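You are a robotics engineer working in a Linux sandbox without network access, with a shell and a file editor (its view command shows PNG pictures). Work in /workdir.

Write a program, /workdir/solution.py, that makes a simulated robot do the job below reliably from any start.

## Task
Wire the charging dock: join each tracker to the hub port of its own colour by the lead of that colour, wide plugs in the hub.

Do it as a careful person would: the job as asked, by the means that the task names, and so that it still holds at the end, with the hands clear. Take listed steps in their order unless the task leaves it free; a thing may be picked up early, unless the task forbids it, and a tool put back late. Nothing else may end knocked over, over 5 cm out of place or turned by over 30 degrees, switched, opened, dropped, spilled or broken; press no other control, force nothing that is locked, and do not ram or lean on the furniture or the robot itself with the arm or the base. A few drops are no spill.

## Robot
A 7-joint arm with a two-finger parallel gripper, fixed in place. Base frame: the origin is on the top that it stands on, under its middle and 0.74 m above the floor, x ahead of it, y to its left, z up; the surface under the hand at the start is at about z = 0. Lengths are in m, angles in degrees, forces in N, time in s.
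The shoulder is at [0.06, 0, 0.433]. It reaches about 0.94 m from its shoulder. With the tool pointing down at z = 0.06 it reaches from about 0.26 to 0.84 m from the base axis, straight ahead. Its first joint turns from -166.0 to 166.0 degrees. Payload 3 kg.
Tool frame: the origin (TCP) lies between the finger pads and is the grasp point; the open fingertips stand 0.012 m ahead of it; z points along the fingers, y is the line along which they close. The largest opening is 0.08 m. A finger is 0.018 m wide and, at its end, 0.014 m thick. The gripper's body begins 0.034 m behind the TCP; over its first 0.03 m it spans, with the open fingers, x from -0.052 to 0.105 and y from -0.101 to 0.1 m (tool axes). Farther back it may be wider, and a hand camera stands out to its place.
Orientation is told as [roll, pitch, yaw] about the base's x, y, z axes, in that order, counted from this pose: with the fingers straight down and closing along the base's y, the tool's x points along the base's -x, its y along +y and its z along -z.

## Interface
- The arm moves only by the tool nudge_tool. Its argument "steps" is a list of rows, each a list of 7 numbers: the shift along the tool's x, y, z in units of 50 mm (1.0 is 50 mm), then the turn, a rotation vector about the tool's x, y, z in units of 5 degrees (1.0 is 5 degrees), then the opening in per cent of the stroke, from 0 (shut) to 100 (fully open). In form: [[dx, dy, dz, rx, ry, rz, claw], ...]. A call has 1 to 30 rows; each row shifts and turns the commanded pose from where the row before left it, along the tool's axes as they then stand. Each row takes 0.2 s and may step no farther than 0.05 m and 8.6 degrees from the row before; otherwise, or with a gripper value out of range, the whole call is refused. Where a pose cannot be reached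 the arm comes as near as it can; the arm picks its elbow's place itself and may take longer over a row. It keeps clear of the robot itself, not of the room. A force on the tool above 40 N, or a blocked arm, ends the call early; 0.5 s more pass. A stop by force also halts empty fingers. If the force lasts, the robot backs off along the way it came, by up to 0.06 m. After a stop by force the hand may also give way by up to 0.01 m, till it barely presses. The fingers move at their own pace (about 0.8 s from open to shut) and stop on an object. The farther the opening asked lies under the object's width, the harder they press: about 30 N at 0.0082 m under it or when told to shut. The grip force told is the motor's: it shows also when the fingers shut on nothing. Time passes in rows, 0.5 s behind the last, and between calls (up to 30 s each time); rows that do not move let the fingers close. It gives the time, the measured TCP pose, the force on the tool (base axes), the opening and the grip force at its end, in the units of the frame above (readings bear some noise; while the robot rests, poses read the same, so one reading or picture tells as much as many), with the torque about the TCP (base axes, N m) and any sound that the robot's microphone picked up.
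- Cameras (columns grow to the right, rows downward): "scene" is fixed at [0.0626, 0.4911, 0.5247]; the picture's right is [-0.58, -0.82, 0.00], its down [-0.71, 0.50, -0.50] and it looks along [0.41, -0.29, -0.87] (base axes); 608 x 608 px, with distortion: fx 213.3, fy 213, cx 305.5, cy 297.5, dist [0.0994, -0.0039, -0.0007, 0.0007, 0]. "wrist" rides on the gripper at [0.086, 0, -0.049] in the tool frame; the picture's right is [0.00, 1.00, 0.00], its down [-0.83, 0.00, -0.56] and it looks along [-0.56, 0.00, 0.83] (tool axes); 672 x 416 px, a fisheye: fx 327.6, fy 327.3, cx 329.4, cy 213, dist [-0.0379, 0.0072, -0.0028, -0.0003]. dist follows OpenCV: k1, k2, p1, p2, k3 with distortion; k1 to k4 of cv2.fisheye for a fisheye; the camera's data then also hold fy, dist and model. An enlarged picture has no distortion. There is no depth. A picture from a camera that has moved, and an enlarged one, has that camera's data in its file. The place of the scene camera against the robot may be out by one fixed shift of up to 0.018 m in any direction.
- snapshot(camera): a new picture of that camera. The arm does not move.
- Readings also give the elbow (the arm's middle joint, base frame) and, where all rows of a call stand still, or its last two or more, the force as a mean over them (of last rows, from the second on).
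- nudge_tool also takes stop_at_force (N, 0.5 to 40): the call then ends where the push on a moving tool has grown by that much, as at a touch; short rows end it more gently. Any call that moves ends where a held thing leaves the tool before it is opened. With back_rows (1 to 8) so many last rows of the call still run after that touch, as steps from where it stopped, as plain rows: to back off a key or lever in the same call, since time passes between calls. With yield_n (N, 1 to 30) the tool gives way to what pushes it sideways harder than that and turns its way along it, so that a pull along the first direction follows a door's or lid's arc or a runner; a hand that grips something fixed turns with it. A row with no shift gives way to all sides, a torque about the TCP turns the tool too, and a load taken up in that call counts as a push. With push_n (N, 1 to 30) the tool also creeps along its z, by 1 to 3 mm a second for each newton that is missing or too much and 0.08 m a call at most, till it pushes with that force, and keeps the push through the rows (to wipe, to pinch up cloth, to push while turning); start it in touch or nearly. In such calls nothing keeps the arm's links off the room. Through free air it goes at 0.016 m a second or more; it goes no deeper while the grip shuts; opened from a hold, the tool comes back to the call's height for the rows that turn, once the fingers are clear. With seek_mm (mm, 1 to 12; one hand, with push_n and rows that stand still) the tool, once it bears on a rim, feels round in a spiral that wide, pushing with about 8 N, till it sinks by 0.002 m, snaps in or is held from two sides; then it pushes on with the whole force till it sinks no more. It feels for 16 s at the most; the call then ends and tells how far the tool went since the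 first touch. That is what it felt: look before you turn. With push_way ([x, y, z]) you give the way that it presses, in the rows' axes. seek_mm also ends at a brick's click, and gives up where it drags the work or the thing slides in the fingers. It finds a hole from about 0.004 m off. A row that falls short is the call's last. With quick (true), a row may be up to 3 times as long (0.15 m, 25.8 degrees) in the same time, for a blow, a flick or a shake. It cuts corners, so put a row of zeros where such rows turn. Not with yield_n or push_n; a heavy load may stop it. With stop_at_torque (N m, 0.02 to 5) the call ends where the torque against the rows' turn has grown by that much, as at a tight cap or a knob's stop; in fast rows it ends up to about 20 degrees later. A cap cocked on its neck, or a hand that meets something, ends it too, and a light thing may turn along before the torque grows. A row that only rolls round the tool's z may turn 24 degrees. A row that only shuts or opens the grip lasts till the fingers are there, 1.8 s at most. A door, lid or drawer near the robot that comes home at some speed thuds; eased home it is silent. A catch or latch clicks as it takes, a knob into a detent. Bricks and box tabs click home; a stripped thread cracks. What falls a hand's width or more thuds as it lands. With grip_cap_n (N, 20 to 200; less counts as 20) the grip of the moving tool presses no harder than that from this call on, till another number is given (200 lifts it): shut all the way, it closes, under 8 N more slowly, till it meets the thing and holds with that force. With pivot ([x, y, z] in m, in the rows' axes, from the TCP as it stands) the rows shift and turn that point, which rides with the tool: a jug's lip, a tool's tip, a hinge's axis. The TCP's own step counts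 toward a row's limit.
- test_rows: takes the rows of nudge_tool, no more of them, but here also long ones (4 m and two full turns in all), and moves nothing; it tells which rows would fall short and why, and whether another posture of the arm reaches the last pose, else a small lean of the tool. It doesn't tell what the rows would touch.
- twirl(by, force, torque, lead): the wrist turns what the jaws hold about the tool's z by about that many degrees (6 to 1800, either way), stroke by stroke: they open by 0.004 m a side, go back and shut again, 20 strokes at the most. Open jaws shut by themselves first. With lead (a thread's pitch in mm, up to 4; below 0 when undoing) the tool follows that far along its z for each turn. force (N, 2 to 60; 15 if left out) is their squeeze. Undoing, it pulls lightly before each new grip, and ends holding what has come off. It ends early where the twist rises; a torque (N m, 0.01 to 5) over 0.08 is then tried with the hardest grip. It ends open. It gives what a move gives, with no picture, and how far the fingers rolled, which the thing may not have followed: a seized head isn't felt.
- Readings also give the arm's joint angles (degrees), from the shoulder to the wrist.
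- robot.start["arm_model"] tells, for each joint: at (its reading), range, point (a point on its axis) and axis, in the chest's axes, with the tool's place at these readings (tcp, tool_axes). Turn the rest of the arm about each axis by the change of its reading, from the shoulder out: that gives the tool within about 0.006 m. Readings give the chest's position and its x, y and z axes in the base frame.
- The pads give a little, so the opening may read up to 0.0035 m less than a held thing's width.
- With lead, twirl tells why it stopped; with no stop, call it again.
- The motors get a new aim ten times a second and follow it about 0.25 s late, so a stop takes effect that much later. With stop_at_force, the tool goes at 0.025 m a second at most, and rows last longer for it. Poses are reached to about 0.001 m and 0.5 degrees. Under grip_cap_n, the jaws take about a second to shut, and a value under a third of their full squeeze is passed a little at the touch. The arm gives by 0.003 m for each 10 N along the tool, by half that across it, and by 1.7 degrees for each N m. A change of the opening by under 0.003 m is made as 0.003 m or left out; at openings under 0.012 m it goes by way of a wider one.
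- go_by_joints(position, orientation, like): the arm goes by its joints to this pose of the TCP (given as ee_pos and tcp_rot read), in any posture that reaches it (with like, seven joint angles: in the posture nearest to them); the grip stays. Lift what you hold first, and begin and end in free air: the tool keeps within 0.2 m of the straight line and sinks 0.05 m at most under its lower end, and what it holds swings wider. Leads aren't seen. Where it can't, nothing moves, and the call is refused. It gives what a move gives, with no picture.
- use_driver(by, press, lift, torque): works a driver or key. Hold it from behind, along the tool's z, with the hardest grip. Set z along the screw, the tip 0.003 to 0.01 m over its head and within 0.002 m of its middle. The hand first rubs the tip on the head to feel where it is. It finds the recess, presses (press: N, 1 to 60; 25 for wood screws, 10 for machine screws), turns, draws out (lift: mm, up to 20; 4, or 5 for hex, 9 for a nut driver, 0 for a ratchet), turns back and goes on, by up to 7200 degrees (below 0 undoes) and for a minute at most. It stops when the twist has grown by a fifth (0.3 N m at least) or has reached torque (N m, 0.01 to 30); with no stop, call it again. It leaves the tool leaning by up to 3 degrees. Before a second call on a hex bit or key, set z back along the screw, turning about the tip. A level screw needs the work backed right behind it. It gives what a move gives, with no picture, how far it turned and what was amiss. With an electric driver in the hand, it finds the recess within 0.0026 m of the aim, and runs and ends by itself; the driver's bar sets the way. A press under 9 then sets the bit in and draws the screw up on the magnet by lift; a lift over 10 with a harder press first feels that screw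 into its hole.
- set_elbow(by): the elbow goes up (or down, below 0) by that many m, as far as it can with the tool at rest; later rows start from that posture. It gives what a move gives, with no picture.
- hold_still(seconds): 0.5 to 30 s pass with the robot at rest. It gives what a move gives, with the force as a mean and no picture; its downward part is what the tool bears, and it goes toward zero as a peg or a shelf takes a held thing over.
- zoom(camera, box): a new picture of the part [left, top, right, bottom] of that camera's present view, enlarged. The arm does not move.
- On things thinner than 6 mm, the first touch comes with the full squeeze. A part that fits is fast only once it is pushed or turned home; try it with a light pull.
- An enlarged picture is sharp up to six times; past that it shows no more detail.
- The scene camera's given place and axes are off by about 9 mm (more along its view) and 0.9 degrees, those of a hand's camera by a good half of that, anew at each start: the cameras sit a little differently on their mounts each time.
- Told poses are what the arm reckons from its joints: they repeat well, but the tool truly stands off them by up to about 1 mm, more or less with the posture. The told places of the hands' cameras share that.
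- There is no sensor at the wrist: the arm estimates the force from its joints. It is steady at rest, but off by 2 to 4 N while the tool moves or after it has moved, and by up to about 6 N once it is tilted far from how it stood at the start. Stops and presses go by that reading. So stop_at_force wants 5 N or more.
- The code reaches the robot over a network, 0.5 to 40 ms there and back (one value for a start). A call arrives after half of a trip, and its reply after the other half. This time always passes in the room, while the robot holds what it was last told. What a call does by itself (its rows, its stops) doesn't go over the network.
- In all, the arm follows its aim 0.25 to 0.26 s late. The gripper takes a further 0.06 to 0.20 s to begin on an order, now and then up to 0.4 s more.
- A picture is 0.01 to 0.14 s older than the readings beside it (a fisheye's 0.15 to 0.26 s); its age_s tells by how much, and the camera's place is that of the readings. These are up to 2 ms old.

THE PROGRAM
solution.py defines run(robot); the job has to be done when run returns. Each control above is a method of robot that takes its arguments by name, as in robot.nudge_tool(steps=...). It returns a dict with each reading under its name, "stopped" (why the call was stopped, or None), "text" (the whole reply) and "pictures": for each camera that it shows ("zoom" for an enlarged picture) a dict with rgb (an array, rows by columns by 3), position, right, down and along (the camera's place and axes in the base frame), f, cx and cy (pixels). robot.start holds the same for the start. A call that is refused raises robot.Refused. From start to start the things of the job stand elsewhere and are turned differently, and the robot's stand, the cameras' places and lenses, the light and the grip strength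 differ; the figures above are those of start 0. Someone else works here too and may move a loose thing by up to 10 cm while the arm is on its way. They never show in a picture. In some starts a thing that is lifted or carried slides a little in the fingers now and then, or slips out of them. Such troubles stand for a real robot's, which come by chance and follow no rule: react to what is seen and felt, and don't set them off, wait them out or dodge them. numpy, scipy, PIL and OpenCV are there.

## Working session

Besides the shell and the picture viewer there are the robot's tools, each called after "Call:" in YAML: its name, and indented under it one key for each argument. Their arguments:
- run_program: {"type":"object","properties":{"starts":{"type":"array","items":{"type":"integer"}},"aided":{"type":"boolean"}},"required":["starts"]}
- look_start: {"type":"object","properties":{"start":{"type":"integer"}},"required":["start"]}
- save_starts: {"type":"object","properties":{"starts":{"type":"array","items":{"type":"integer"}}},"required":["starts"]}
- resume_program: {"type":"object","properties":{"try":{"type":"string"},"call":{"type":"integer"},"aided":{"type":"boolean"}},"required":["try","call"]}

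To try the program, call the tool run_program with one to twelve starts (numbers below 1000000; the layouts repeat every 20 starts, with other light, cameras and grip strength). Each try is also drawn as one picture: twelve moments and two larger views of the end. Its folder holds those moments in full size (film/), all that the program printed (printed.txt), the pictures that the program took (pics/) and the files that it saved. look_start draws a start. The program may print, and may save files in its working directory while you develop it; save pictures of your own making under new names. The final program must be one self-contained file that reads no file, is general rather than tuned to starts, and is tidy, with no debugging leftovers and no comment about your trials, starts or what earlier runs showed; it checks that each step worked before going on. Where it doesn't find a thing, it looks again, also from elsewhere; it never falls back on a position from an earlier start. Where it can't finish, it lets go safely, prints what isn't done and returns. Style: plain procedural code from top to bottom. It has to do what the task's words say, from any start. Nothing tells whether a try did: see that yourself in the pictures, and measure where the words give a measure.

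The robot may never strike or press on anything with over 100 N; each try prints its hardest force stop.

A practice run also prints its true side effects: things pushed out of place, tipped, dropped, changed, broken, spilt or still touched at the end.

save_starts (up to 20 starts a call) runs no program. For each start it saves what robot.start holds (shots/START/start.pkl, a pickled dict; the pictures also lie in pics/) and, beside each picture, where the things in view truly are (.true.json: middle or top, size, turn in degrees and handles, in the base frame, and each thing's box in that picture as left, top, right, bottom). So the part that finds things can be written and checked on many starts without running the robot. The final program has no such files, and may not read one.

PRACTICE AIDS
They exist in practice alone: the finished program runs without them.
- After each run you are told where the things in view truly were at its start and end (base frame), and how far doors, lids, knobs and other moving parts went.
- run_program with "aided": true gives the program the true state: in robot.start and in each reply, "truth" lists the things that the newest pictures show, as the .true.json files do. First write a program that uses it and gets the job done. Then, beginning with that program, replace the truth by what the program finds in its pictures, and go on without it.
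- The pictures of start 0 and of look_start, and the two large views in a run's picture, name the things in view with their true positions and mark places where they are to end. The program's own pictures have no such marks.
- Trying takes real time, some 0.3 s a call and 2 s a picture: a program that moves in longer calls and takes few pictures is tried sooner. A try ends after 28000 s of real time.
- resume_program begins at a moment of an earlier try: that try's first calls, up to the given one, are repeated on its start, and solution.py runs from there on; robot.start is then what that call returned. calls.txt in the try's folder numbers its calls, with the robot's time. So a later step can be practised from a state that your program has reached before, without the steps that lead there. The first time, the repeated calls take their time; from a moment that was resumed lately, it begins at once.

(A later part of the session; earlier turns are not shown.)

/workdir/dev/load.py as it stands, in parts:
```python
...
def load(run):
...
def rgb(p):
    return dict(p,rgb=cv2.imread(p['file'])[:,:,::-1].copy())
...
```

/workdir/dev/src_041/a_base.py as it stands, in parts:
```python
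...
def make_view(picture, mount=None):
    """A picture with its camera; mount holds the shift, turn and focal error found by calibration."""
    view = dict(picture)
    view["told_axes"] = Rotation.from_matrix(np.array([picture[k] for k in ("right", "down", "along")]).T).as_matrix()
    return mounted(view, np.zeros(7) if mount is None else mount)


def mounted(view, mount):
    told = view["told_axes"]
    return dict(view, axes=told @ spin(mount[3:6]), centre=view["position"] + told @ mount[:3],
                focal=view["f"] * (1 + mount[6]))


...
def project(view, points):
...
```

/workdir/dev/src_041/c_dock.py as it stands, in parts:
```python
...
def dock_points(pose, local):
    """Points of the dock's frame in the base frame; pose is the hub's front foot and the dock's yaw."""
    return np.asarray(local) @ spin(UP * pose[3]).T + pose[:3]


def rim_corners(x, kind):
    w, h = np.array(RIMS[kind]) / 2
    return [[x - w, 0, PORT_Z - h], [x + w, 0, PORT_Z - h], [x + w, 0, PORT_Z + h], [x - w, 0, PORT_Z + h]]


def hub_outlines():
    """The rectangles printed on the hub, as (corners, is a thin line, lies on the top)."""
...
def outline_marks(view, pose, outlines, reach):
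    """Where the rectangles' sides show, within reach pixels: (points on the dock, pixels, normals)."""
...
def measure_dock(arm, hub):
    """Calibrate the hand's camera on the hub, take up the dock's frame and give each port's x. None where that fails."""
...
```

```bash
cd /workdir; cat src/a_base.py src/b_arm.py; ls runs/041_start264 runs/041_start264/pics | head -40
```

```text
"""Wire the charging dock: each lead joins the hub port and the tracker of its colour."""
import functools
import itertools

import cv2
import numpy as np
from scipy import ndimage
from scipy.optimize import least_squares, linear_sum_assignment
from scipy.spatial import ConvexHull
from scipy.spatial.transform import Rotation

UP = np.array([0.0, 0.0, 1.0])
COLOURS = ("red", "yellow", "green", "blue", "white")
HUES = {"red": 3.0, "yellow": 52.0, "green": 125.0, "blue": 217.0}

# The dock's build, in its own frame: x along it, y out of the ports' face, z up from the bench.
HUB_PITCH = 0.029
HUB_TOP = 0.0562
LABEL_WIDTH = 0.0222
TOP_LABEL_Y = (-0.0019, -0.0226)
FRONT_LABEL_Z = (0.0448, 0.0532)
PORT_Z = 0.034
RIMS = {"wide": (0.0139, 0.0063), "narrow": (0.0097, 0.0043)}
FIRST_TRACKER, TRACKER_PITCH = 0.118, 0.072

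# The plugs' build: width and thickness of the body and of the metal tip, lengths from the body's middle, and where that rests.
BODY = {"wide": (0.0158, 0.009), "narrow": (0.0118, 0.009), "on edge": (0.009, 0.013)}
METAL = {"wide": (0.012, 0.0042), "narrow": (0.0083, 0.0023)}
TIP = {"wide": 0.0225, "narrow": 0.020}
SHOULDER = -0.013
COLLAR_HOLD = SHOULDER - 0.0106
COLLAR_END = -0.0225
LYING_Z = 0.0045
SEATED_Y = 0.0147
CORD_LENGTH, CORD_STEP = 0.34, 0.004

# Held by more cord than this, a plug can only be dragged.
STIFF_CORD = 0.065

# Once the dock is measured, all places are told in its frame. WAY leads into the ports.
WAY = np.array([0.0, -1.0, 0.0])
WAY_YAW = -np.pi / 2
NOSE_UP = np.cross(WAY, UP)
CARRY_Z = 0.09
BENCH_EDGE = 0.245
EDGE_DIRECTIONS = 16
MAP_CORNER, MAP_CELL, MAP_SHAPE = np.array([-0.42, 0.0]), 0.001, (300, 840)

# How much it matters to catch a bit of a loose cord, of a plug, or of a cord that is plugged in.
LOOSE, THICK, TIED = 0.24, 0.48, 0.6
MOST_TRIES, MOST_RESEATS, MOST_STEPS = 30, 9, 120

# The robot's build: the corner of the plate that it stands on, and its hand in the tool frame.
PLATE_CORNER = np.array([0.156, 0.221, 0.101])
FINGERTIP = 0.012
CAMERA_AT = np.array([0.0855, 0.0, -0.0495])
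FINGER_THICKNESS = 0.014
TOOL_DOWN = np.diag([-1.0, 1.0, -1.0])


def unit(v):
    return v / (np.linalg.norm(v, axis=-1, keepdims=True) + 1e-12)


def spin(rotvec):
    return Rotation.from_rotvec(rotvec).as_matrix()


def heading(angle):
    return np.array([np.cos(angle), np.sin(angle), 0.0])


def angle_between(a, b):
    return np.degrees(np.linalg.norm(Rotation.from_matrix(a.T @ b).as_rotvec()))


# ---------------------------------------------------------------- cameras

def make_view(picture, mount=None):
    """A picture with its camera; mount holds the shift, turn and focal error found by calibration."""
    view = dict(picture)
    view["told_axes"] = Rotation.from_matrix(np.array([picture[k] for k in ("right", "down", "along")]).T).as_matrix()
    return mounted(view, np.zeros(7) if mount is None else mount)


def mounted(view, mount):
    told = view["told_axes"]
    return dict(view, axes=told @ spin(mount[3:6]), centre=view["position"] + told @ mount[:3],
                focal=view["f"] * (1 + mount[6]))


def lens_radius(view, tangent):
    """Distance from the picture's middle, in focal lengths, of a ray that has this tangent."""
    k = view.get("dist")
    if k is None:
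        return tangent
    if view["model"] == "fisheye":
        a = np.arctan(tangent)
        return a * np.polyval([k[3], k[2], k[1], k[0], 1.0], a * a)
    return tangent * np.polyval([k[1], k[0], 1.0], tangent * tangent)


def project(view, points):
    q = (points - view["centre"]) @ view["axes"]
    xy = q[..., :2] / np.maximum(q[..., 2:], 1e-3)
    if view.get("dist") is not None:
        r = np.linalg.norm(xy, axis=-1, keepdims=True) + 1e-9
        xy = xy * lens_radius(view, r) / r
    return xy * view["focal"] + [view["cx"], view["cy"]]


def rays(view, pixels):
    xy = (np.asarray(pixels, float) - [view["cx"], view["cy"]]) / view["focal"]
    if view.get("dist") is not None:
        tangents = np.tan(np.linspace(0, 1.3 if view["model"] == "fisheye" else 1.15, 400))
        r = np.linalg.norm(xy, axis=-1, keepdims=True) + 1e-9
        xy = xy * np.interp(r, lens_radius(view, tangents), tangents) / r
    return np.concatenate([xy, np.ones_like(xy[..., :1])], -1) @ view["axes"].T


def on_level(view, pixels, z):
    d = rays(view, pixels)
    return view["centre"] + d * (z - view["centre"][2]) / np.minimum(d[..., 2:], -1e-3)


def in_picture(view, pixels, margin=4):
    rows, columns = view["rgb"].shape[:2]
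    return (pixels.min(-1) > margin) & (pixels[..., 0] < columns - margin) & (pixels[..., 1] < rows - margin)


def sample(image, pixels):
    """The picture's values at pixels of any shape (..., 2)."""
    flat = pixels.reshape(-1, 2).astype(np.float32)
    padded = np.resize(flat, (len(flat) // 1024 + 1, 1024, 2))
    values = cv2.remap(image, padded[..., 0], padded[..., 1], cv2.INTER_LINEAR, borderMode=cv2.BORDER_REPLICATE)
    return values.reshape(-1, *image.shape[2:])[:len(flat)].reshape(pixels.shape[:-1] + image.shape[2:])


def balanced(rgb):
    """The picture without its colour cast, as floats. What was burnt out stays white."""
    image = rgb.astype(np.float32)
    some = image[::6, ::6].reshape(-1, 3)
    top = some.max(1)
    grey = some[(top > 50) & (top < 250) & (some.min(1) > 0.65 * top)]
    if len(grey) > 50:
        cast = np.median(grey / grey.mean(1, keepdims=True), axis=0)
        image = np.minimum(image * (cast.max() / cast), 255)
    return image


def hue_and_strength(image):
    """The hue and saturation of a balanced picture. Yellow pales where red and green are both burnt out, so there it counts double."""
    hue, strength, value = cv2.split(cv2.cvtColor(image, cv2.COLOR_RGB2HSV))
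    burnt = np.clip((image[..., :2].min(-1) - 240) / 12, 0, 1)
    return hue, np.maximum(strength, np.minimum(strength * (1 + burnt), 0.45)) * np.clip(value / 40, 0, 1)


def near_hue(hue, colour):
    return np.abs((hue - HUES[colour] + 180) % 360 - 180) < 24


# ---------------------------------------------------------------- the arm

def tool_axes(way, tilt, roll=0.0):
    """Fingers leaning by tilt degrees from straight down toward the level direction way, camera ahead, rolled about way."""
    t = np.radians(tilt)
    x, z = way * np.cos(t) + UP * np.sin(t), way * np.sin(t) - UP * np.cos(t)
    return spin(way * np.radians(roll)) @ np.array([x, np.cross(z, x), z]).T


def bearing(axes):
    """How far the hand is turned from facing along WAY. The wrist's end stops lie near half a turn."""
    return np.arctan2(axes[0, 0], -axes[1, 0])


def tcp_of(tip, axes):
    """The TCP's place with the fingertips' middle at tip."""
    return tip - FINGERTIP * axes[:, 2]


def note(arm, reply):
    """Keep the readings of a reply, in the frame that the arm works in."""
    arm["reply"] = reply
    arm["pos"] = (np.array(reply["ee_pos"], float) - arm["origin"]) @ arm["frame"]
    arm["axes"] = arm["frame"].T @ Rotation.from_euler("xyz", reply["tcp_rot"], degrees=True).as_matrix() @ TOOL_DOWN
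    arm["width"] = reply["gripper_width"]
    arm["popped"] |= "pop" in str(reply.get("heard", ""))
    arm["snapped"] |= "snap" in str(reply.get("heard", ""))
    if reply["stopped"] or "aim" not in arm:
        arm["aim"], arm["aim_axes"] = arm["pos"], arm["axes"]
    return reply


def work_from(arm, origin, frame):
    """Leave the base frame for one with this origin and these axes."""
    arm["aim"], arm["aim_axes"] = (arm["aim"] - origin) @ frame, frame.T @ arm["aim_axes"]
    arm["origin"], arm["frame"] = origin, frame
    note(arm, arm["reply"])


def leg(pos=None, axes=None, opening=None, step=0.045, rows=1):
    """One stretch of a move; what is left out stays as it is."""
    return pos, axes, opening, step, rows


def rows_of(arm, legs, most_turn):
    """The rows that run these legs, and the commanded pose and opening after each."""
    rows, aims = [], []
    pos, axes, opening = arm["aim"], arm["aim_axes"], arm["opening"]
    for to, to_axes, to_opening, step, least in legs:
        to, to_axes = pos if to is None else to, axes if to_axes is None else to_axes
        opening = opening if to_opening is None else to_opening
        halfway = [((pos + to) / 2, tool_axes(WAY, 14))] if abs(bearing(to_axes) - bearing(axes)) > 3 else []
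        for end, end_axes in halfway + [(to, to_axes)]:
            turn = Rotation.from_matrix(axes.T @ end_axes).as_rotvec()
            count = int(np.ceil(max(least, np.linalg.norm(end - pos) / step, np.degrees(np.linalg.norm(turn)) / most_turn)))
            shift = (end - pos) / count
            for _ in range(count):
                rows.append(np.r_[axes.T @ shift / 0.05, np.degrees(turn) / count / 5, opening / 0.0008].tolist())
                pos, axes = pos + shift, axes @ spin(turn / count)
                aims.append((pos, axes, opening))
    return rows, aims


def in_reach(arm, *poses):
    """Whether the arm could pass through these poses in turn."""
    if any(abs(bearing(axes)) > 2.8 for _, axes in poses):
        return False
    rows, _ = rows_of(arm, [leg(pos, axes, step=1.0) for pos, axes in poses], 60)
    return "every row is in reach" in arm["robot"].test_rows(steps=rows)["text"]


def move(arm, *legs, **options):
    """Run the legs, in as few calls as may be. False where the arm was stopped."""
    rows, aims = rows_of(arm, legs, 8.3)
    for first in range(0, len(rows), 30):
        arm["aim"], arm["aim_axes"], arm["opening"] = aims[min(first + 30, len(rows)) - 1]
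        if note(arm, arm["robot"].nudge_tool(steps=rows[first:first + 30], **options))["stopped"]:
            return False
    return True


def fly(arm, *legs):
    """A move that ends in free air, where the measured pose has to agree with the commanded one."""
    done = move(arm, *legs)
    arrived = np.linalg.norm(arm["pos"] - arm["aim"]) < 0.004 and angle_between(arm["axes"], arm["aim_axes"]) < 2.5
    share = 0.6 if arrived else 1.0
    arm["aim"] = arm["aim"] + share * (arm["pos"] - arm["aim"])
    arm["aim_axes"] = arm["aim_axes"] @ spin(share * Rotation.from_matrix(arm["aim_axes"].T @ arm["axes"]).as_rotvec())
    return done and arrived


def above(pos, z=CARRY_Z):
    return np.array([pos[0], pos[1], z])


def rise(arm):
    """The legs, if any, that bring the hand straight up to where it may travel."""
    return [leg(above(arm["aim"]), step=0.025)] if arm["aim"][2] < CARRY_Z - 0.01 else []


def look(arm, size=None, middle=(330, 208)):
    """A picture from the hand: the whole of it, or a square of that size enlarged."""
    if size is None:
        picture = arm["robot"].snapshot(camera="wrist")["pictures"]["wrist"]
    else:
        left, top = int(np.clip(middle[0] - size / 2, 0, 672 - size)), int(np.clip(middle[1] - size / 2, 0, 416 - size))
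        picture = arm["robot"].zoom(camera="wrist", box=[left, top, left + size, top + size])["pictures"]["zoom"]
    view = make_view(picture, arm["mount"])
    return dict(view, centre=(view["centre"] - arm["origin"]) @ arm["frame"], axes=arm["frame"].T @ view["axes"],
                tool=arm["pos"], tool_axes=arm["axes"])


def camera_to(arm, place, way, tilt):
    """Bring the hand's camera to that place and let the arm come to rest."""
    axes = tool_axes(way, tilt)
    return fly(arm, *rise(arm), leg(place - axes @ CAMERA_AT, axes), leg())
runs/041_start264:
calls.txt
film
film.png
log.pkl
pics
printed.txt
solution.py
trace.txt

runs/041_start264/pics:
000_scene.json
000_scene.png
000_wrist.json
000_wrist.png
002_zoom.json
002_zoom.png
005_zoom.json
005_zoom.png
007_zoom.json
007_zoom.png
009_zoom.json
009_zoom.png
012_zoom.json
012_zoom.png
014_zoom.json
014_zoom.png
017_zoom.json
017_zoom.png
019_zoom.json
019_zoom.png
021_zoom.json
021_zoom.png
024_zoom.json
024_zoom.png
026_zoom.json
026_zoom.png
041_zoom.json
041_zoom.png
048_zoom.json
```

```bash
cd /workdir; cat dev/mont.py dev/load.py dev/rp.py; python3 dev/mont.py runs/041_start264 2 5 7 9 12 14; ls runs/041_start264/pics | wc -l; head -20 runs/041_start264/calls.txt | cut -c1-200
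```

```text
import sys; sys.path.insert(0,'dev')
from load import *
run=sys.argv[1]; L=load(run)
ims=[]
for a in sys.argv[2:]:
    n=int(a)
    while not any('file' in p for p in L[n][2].get('pictures',{}).values()) or L[n][0] not in('zoom','snapshot'): n+=1
    p=list(L[n][2]['pictures'].values())[0]
    im=cv2.imread(p['file']); s=600/im.shape[0]; im=cv2.resize(im,(600,600),interpolation=cv2.INTER_AREA)
    cv2.putText(im,'#%d'%n,(5,22),0,0.8,(0,0,255),2); ims.append(im)
c=min(3,len(ims))
while len(ims)%c: ims.append(0*ims[0])
cv2.imwrite('/tmp/m.png',np.vstack([np.hstack(ims[i:i+c]) for i in range(0,len(ims),c)]))
import pickle, glob, cv2, numpy as np
def load(run):
    L=[]; f=open(run+'/log.pkl','rb')
    while True:
        try: L.append(pickle.load(f))
        except EOFError: break
    files=sorted(x for x in glob.glob(run+'/pics/*.png') if not x.split('/')[-1].startswith('000'))
    k=0
    for n,kw,r in L[1:]:
        for c,p in r.get('pictures',{}).items():
            if k<len(files): p['file']=files[k]
            k+=1
    return L
def pics(L):
    out=[]
    for n,kw,r in L[1:]:
        for c,p in r.get('pictures',{}).items():
            if 'file' in p: out.append(p)
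    return out
def rgb(p):
    return dict(p,rgb=cv2.imread(p['file'])[:,:,::-1].copy())
def src(*names):
    return ''.join(open('src/'+n).read() for n in names)
"""Replay the grip planning on a real run's pictures: rp.py RUN call...  (call = the zoom before '=====')"""
import sys,re,glob; sys.path.insert(0,'dev')
from load import *
np.set_printoptions(suppress=True,linewidth=200,legacy='1.25')
exec(''.join(open(f).read() for f in sorted(glob.glob('src/[a-z]_*.py'))))
PORTS={('green','wide'):-0.058,('red','wide'):-0.029,('yellow','wide'):0,('white','wide'):0.029,('blue','wide'):0.058,('green','narrow'):-0.262,('white','narrow'):-0.19,('blue','narrow'):-0.118,('red','narrow'):0.118,('yellow','narrow'):0.19}
in_reach=lambda *a:True
def setup(run):
    L=load(run); names={}; n=0
    for l in open(run+'/trace.txt'):
        m=re.match(r'\s+#(\d+)',l)
        if m: n=int(m[1])
        if l.startswith('=====') and 'proud' not in l: names[n]=tuple(l.split()[1:3])
        if l.startswith('calibration'): g=re.findall(r'\[(.*?)\]',l); mount=np.array(g[0].split(),float)/1000; o=np.array(g[1].split(),float)/1000
    return L,names,mount,np.r_[o[:2],0],spin(UP*o[3])
def view_at(S,n):
    L,names,mount,o,F=S; i=n
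    while 'ee_pos' not in L[i][2]: i-=1
    arm=dict(origin=o,frame=F,mount=mount,popped=False,snapped=False,opening=.02); note(arm,L[i][2])
    v=make_view(rgb(list(L[n][2]['pictures'].values())[0]),mount)
    return arm,dict(v,centre=(v['centre']-o)@F,axes=F.T@v['axes'],tool=arm['pos'],tool_axes=arm['axes'])
def truth_at(S,n):
    T={}
    for f,kw,r in S[0][:n+1]:
        for t in r.get('truth',[]): T[t['name']]=t
    return {(k.split()[1],k.split()[0]):((np.array(t['centre'])-S[3])@S[4],np.radians(t['yaw']+90),t['tilt']) for k,t in T.items() if k.endswith('plug')}
def bench_at(S,n):
    T=truth_at(S,n); seated={k for k,t in T.items() if t[0][2]>.025 and t[0][1]<.022}
    return dict(waiting=None,curl=1,ports=PORTS,seated=seated,proud=set(),tries=dict.fromkeys(PORTS,1),missed={k:[] for k in PORTS},map={c:np.zeros(MAP_SHAPE,np.float32) for c in COLOURS},
        plugs=[dict(colour=k[0],kind=k[1],pose=np.r_[t[0][:2],LYING_Z,t[1]],score=1,wideness=.3 if k[1]=='wide' else -.3,**{'on edge':False}) for k,t in T.items() if k not in seated])
if __name__=='__main__':
    ims=[]
    for a in sys.argv[1:]:
        if a.startswith('runs'): S=setup(a); continue
        n=int(a); arm,view=view_at(S,n); bench=bench_at(S,n); ev=bench_evidence(view); c,k=S[1][n]
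        for cc in COLOURS:
            if missing(bench,cc): update_plugs(bench,view,ev,cc)
        plug=[p for p in bench['plugs'] if (p['colour'],p['kind'])==(c,k)][0]
        keep={}; _c=clutter_round
        def clutter_round(*a): keep['c']=_c(*a); keep['cord']=a[-1]; return keep['c']
        print(n,c,k,end=' '); g=plan_grip(arm,bench,plug,view,ev); clutter_round=_c; low,w,air=keep['c'][:3]
        im=view['rgb'][:,:,::-1].copy()
        def dots(P,col,r=1):
            for p in project(view,P): cv2.circle(im,tuple(np.clip(p,-999,9999).astype(int).tolist()),r,col,-1)
        for wt,col in ((LOOSE,(255,255,0)),(THICK,(0,128,255)),(TIED,(255,0,255))): dots(lying(low[w==wt]),col,2)
        dots(hanging(air),(0,0,0),1); dots(keep['cord'],(0,255,255),2)
        if g:
            for t,col in ((g['tip']+g['run-in'],(255,255,255)),(g['tip'],(0,0,255))):
                for s in (-1,1):
                    Q=np.array([(x,s*(g['opening']/2+y),0) for x,y in ((-.009,0),(.009,0),(.009,.014),(-.009,.014))])@g['axes'].T+t
                    cv2.polylines(im,[project(view,Q).astype(np.int32)],True,col,2)
        cv2.putText(im,'#%d %s %s'%(n,c,k),(5,26),0,0.9,(0,0,255),2); ims.append(cv2.resize(im,(560,560),interpolation=cv2.INTER_AREA))
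    c=min(3,len(ims))
    while len(ims)%c: ims.append(0*ims[0])
    cv2.imwrite('/tmp/m.png',np.vstack([np.hstack(ims[i:i+c]) for i in range(0,len(ims),c)]))
246
1 3.5 s nudge_tool
2 3.5 s zoom
3 5.8 s nudge_tool
4 5.8 s zoom
5 8.8 s nudge_tool
6 8.9 s zoom
7 10.7 s nudge_tool
8 10.8 s zoom
9 12.2 s nudge_tool
10 12.2 s zoom
11 14.6 s nudge_tool
12 14.7 s zoom
13 17.6 s nudge_tool
14 17.6 s zoom
15 19.6 s nudge_tool
16 19.6 s zoom
17 22.3 s nudge_tool
18 22.4 s zoom
19 25.8 s nudge_tool
20 25.8 s zoom
```

View /tmp/m.png

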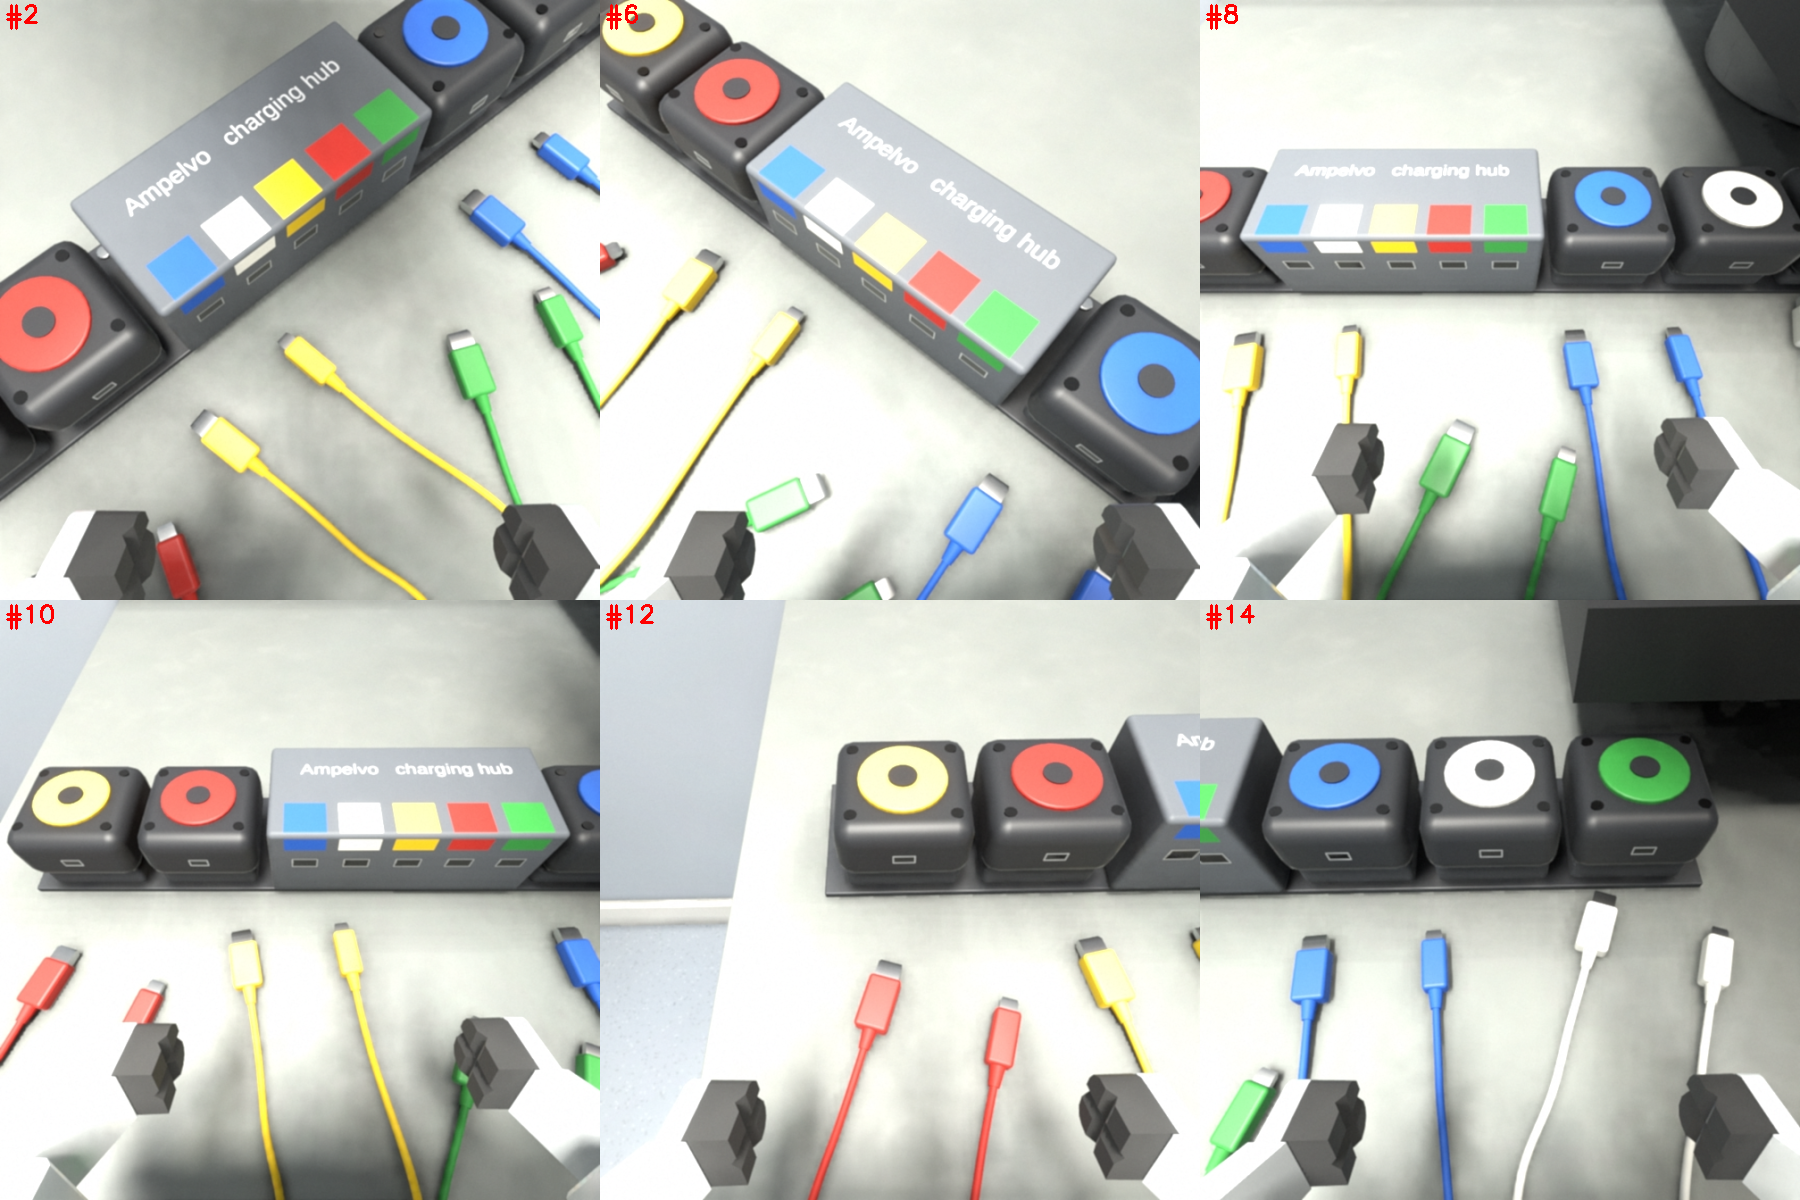

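```bash
cd /workdir; cat > dev/recal.py <<'EOF'
"""replay measure_dock on a run's pictures"""
import sys,re,glob,io,contextlib; sys.path.insert(0,'dev')
from load import *
np.set_printoptions(suppress=True,linewidth=200,legacy='1.25')
exec(''.join(open(f).read() for f in sorted(glob.glob('src/[a-z]_*.py'))))
def replay(run):
    L=load(run)
    n=[int(m[1]) for l in open(run+'/trace.txt') for m in [re.match(r'\s+#(\d+)',l)] if m]
    last=0; cal=None
    for l in open(run+'/trace.txt'):
        m=re.match(r'\s+#(\d+)',l)
        if m: last=int(m[1])
        if l.startswith('calibration'): cal=last
    zs=[i for i in range(1,cal+1) if L[i][0]=='zoom'][-7:]
    V=[]
    for i in zs:
        p=list(L[i][2]['pictures'].values())[0]
        v=make_view(rgb(p)); v['age']=p.get('age_s'); V.append(v)
    return V
def run_cal(V,hub=None):
    global look,camera_to,work_from
    it=iter(V); look=lambda *a:next(it); camera_to=lambda *a:True
    out={}
    def work_from(arm,o,F): out['pose']=np.r_[o,np.arctan2(F[1,0],F[0,0])]
    hub=next(h for h in map(find_hub,V) if h)
    arm={}
    ports=measure_dock(arm,hub)
    return arm.get('mount'),out.get('pose'),ports
if __name__=='__main__':
    for run in sys.argv[1:]:
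        V=replay(run); print(run,[v['age'] for v in V])
        mount,pose,ports=run_cal(V)
        outlines=hub_outlines()+[(rim_corners(x,'narrow'),True,False) for (c,k),x in ports.items() if k=='narrow']
        ims=[]
        for v in V:
            m=mounted(v,mount); im=v['rgb'][:,:,::-1].copy()
            loc,found,nor=outline_marks(m,pose,outlines,3)
            r=((project(m,dock_points(pose,loc))-found)*nor).sum(1)
            print(len(r),np.round([np.median(np.abs(r)),np.mean(r)],2), np.round([np.mean(r*nor[:,0]),np.mean(r*nor[:,1])],2))
            im=cv2.resize(im,None,fx=2,fy=2,interpolation=cv2.INTER_CUBIC)
            for o in outlines:
                cv2.polylines(im,[np.round((project(m,dock_points(pose,o[0]))*2+0.5)*16).astype(np.int32)],True,(255,0,255),1,cv2.LINE_AA,4)
            c=(project(m,dock_points(pose,np.array([0 if len(ims)<5 else (0.15 if len(ims)==5 else -0.19),0,0.045])))*2).astype(int)
            ims.append(cv2.getRectSubPix(im,(900,560),tuple(map(float,c))))
        cv2.imwrite('/tmp/m.png',np.vstack([np.hstack(ims[i:i+2]) for i in (0,2,4)]))
EOF
python3 dev/recal.py runs/041_start264
```

```text
runs/041_start264 [0.241, 0.232, 0.229, 0.218, 0.248, 0.236, 0.232]
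calibration [-7.72  4.86 -2.61 -9.58  4.81 21.36 21.83] [375.96 271.75  -0.06  -5.87] 0.44 [111, 57, 33, 136, 171]
rims [0.81 0.83 0.83 0.77 0.79 0.18]
calibration [-7.07  6.03 -6.06 -2.58  2.74 17.26 43.97] [375.85 271.64  -0.01   0.12] 0.51 [117, 57, 30, 179, 195, 41, 44]
discs [0.118, 0.19, -0.118, -0.262, -0.19] [[0.4, 0.14, -0.81, -1.07, -0.2], [0.03, 0.22, -0.04, -0.63, -0.02], [-1.11, -1.14, -0.33, 0.39, -0.2], [-0.81, -0.16, 0.4, -0.44, -0.2], [-0.0, -0.01, -0.01, -0.0, 0.2]]
119 [ 0.47 -0.44] [ 0.05 -0.08]
60 [ 0.52 -0.21] [-0.56  0.08]
39 [0.68 0.27] [-0.09 -0.62]
197 [ 0.32 -0.58] [0.06 0.06]
203 [ 0.69 -0.48] [0.32 0.22]
41 [ 1.22 -0.11] [-0.26 -0.8 ]
48 [ 0.81 -0.45] [-0.51 -0.39]
```

View /tmp/m.png

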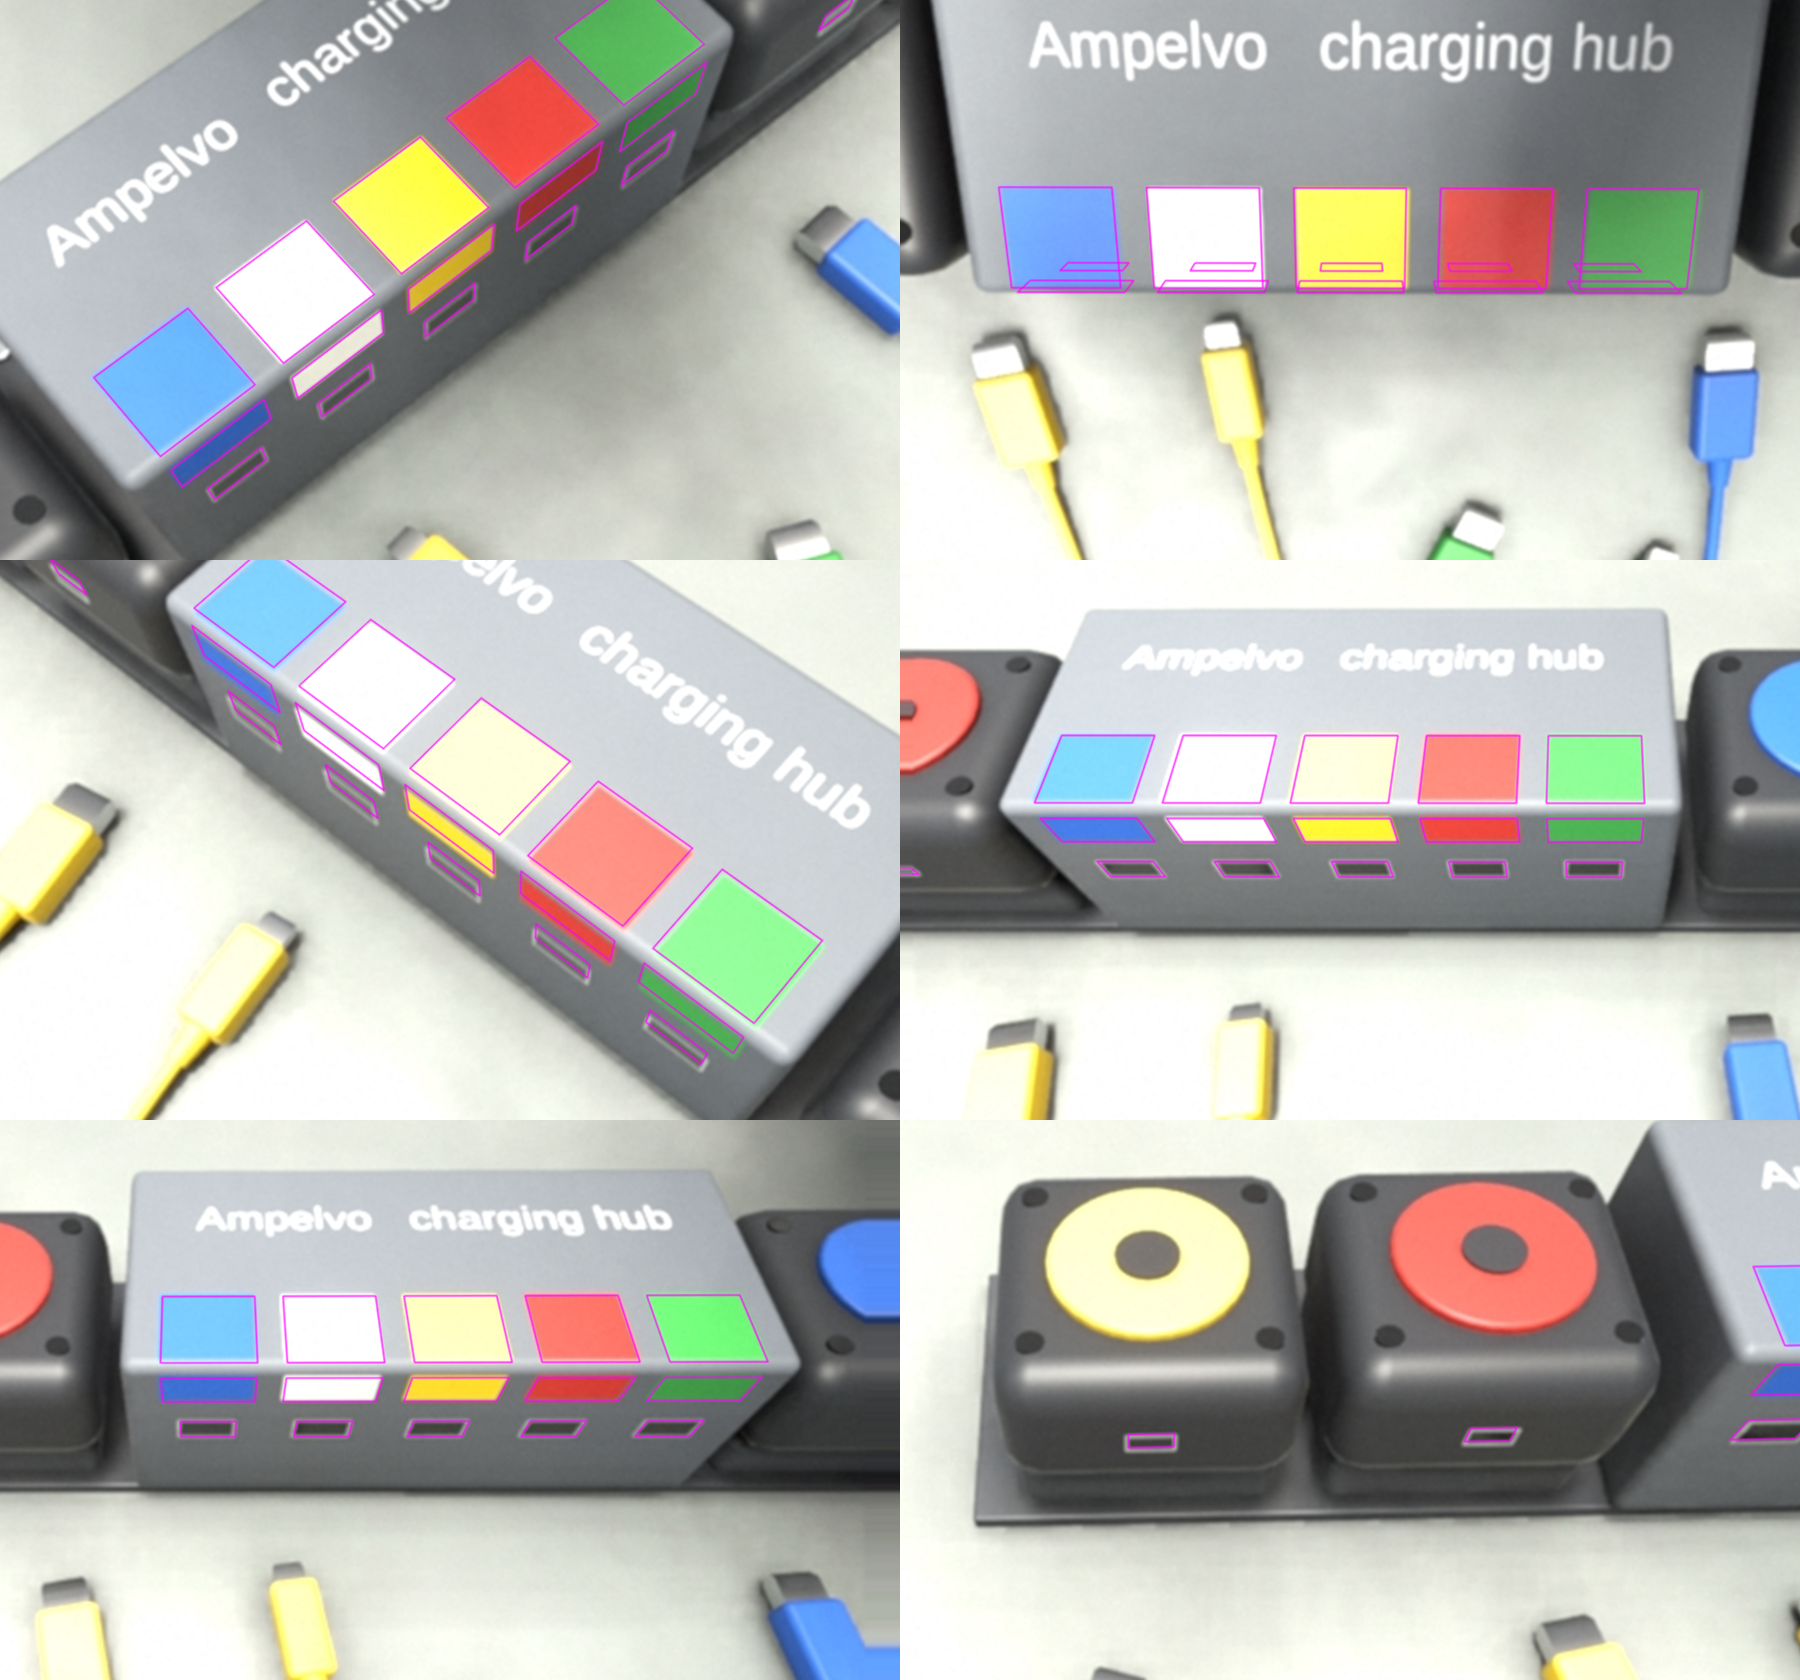

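```bash
cd /workdir; ls -d runs/*/pics | wc -l; for d in runs/*/pics; do [ -f $d/002_zoom.png ] && echo -n "$(dirname $d | cut -d/ -f2) "; done; echo; cat runs/041_start264/pics/002_zoom.json; cat runs/041_start264/pics/000_wrist.json; cat > dev/recal2.py <<'EOF'
import sys; sys.argv,A=sys.argv[:1],sys.argv[1:]
exec(open('dev/recal.py').read().split("if __name__")[0])
def fit(V,marks,mount,pose,fp=0.01):
    def misfit(x):
        parts=[((project(mounted(v,x[:7]),dock_points(x[7:],l))-f)*n).sum(1) for v,(l,f,n) in zip(V,marks)]
        return np.concatenate(parts+[x[:6]/0.01,[x[6]/fp]])
    r=least_squares(misfit,np.r_[mount,pose],loss='soft_l1',f_scale=.5,x_scale=.001,max_nfev=40)
    return r.x[:7],r.x[7:],np.median(np.abs(r.fun)),r.cost
for run in A:
    V=replay(run)
    with contextlib.redirect_stdout(io.StringIO()): mount,pose,ports=run_cal(V)
    outlines=hub_outlines()+[(rim_corners(x,'narrow'),True,False) for (c,k),x in ports.items() if k=='narrow']
    print(run,np.round(mount*1000,1),np.round(pose*1000,1))
    marks=[outline_marks(mounted(v,mount),pose,outlines,5) for v in V]
    print('  ',[len(m[0]) for m in marks])
    for fp in (0.01,1e-6):
        m,p,e,c=fit(V,marks,mount*np.r_[np.ones(6),fp>1e-3],pose,fp)
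        print('   ',np.round(m*1000,1),np.round(p*1000,1),round(e,2),round(c))
    # each view alone: shift in the base frame
    for v,(l,f,n) in zip(V,marks):
        mv=mounted(v,m)
        r=least_squares(lambda x:np.r_[((project(mv,dock_points(p,l)+x)-f)*n).sum(1),x/0.003],np.zeros(3),loss='soft_l1',f_scale=.5,x_scale=.001)
        print('       ',np.round(r.x*1000,2),np.round(np.median(np.abs(r.fun)),2))
EOF
python3 dev/recal2.py runs/041_start264 runs/041_start284 runs/041_start276
```

```text
61
034_start181 034_start182 034_start190 034_start197 034_start198 034_start199 035_start201 035_start202 035_start205 035_start213 035_start214 035_start216 035_start217 035_start219 035_start233 035_start237 038_start244 038_start247 038_start249 038_start250 038_start252 038_start253 038_start254 038_start255 041_start256 041_start257 041_start260 041_start264 041_start265 041_start274 041_start276 041_start277 041_start284 
{"position": [0.4438, 0.3571, 0.2214], "right": [-0.7738, 0.6335, 0.0026], "down": [0.6195, 0.7577, -0.205], "along": [-0.1318, -0.1569, -0.9788], "f": 470.0, "cx": 334.4, "cy": 437.9, "age_s": 0.241}{"position": [0.4399, 0.1744, 0.3724], "right": [-0.0008, 1.0, -0.0001], "down": [0.8275, 0.0007, 0.5615], "along": [0.5615, 0.0003, -0.8275], "f": 327.6, "cx": 329.4, "cy": 213.0, "fy": 327.3, "dist": [-0.0379, 0.0072, -0.0028, -0.0003], "model": "fisheye", "age_s": 0.219}runs/041_start264 [-7.1  6.  -6.1 -2.6  2.7 17.3 44. ] [375.9 271.6  -0.    0.1]
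   [119, 60, 66, 204, 201, 41, 48]
    [-7.   5.4 -4.9 -5.2  3.5 17.6 37.3] [375.6 271.6  -0.    0.3] 0.65 225
    [-7.2  4.7  1.7 -9.   4.8 17.6  0. ] [375.6 271.6  -0.    0.3] 0.68 228
        [0.25 0.44 0.49] 0.36
        [-0.44 -0.51  1.3 ] 0.2
        [-0.89  1.45  1.14] 1.17
        [-0.07  0.31  0.71] 0.3
        [0.55 0.17 0.64] 0.28
        [ 0.05  0.49 -0.09] 0.19
        [-0.64  0.1  -0.28] 0.19
runs/041_start284 [-4.4 -1.4  2.2  3.5  2.   4.7  6.3] [374.7 270.    0.1   0.3]
   [60, 60, 78, 204, 204, 40, 40]
    [-4.5 -1.4  2.2  3.5  2.6  4.8  6.2] [374.7 270.    0.    0.5] 0.34 103
    [-4.5 -1.5  3.3  3.   2.6  4.8  0. ] [374.7 270.    0.    0.5] 0.34 103
        [-0.11 -0.    0.01] 0.18
        [-1.06  0.08 -0.21] 0.26
        [ 0.09 -0.37 -0.57] 0.17
        [ 0.25 -0.18 -0.17] 0.21
        [0.12 0.01 0.1 ] 0.19
        [-0.07  0.83 -0.36] 0.31
        [ 0.17 -0.1  -0.42] 0.13
runs/041_start276 [-0.2  2.1  0.9  6.3  6.5  3.4 18.7] [375.  270.7  -0.2  -2.8]
   [60, 60, 64, 201, 203, 42, 38]
    [-0.1  2.1  1.   6.6  6.   3.3 18. ] [375.  270.7  -0.2  -2.7] 0.35 96
    [-0.1  1.9  4.1  5.3  6.2  3.3  0. ] [375.  270.7  -0.2  -2.7] 0.36 97
        [0.02 0.61 0.39] 0.28
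        [-0.2  -0.34  0.99] 0.22
        [-0.43  0.17  0.11] 0.22
        [0.05 0.02 0.04] 0.2
        [0.33 0.4  0.43] 0.22
        [ 0.74 -0.18  0.78] 0.35
        [-0.23 -0.53  0.05] 0.22
```

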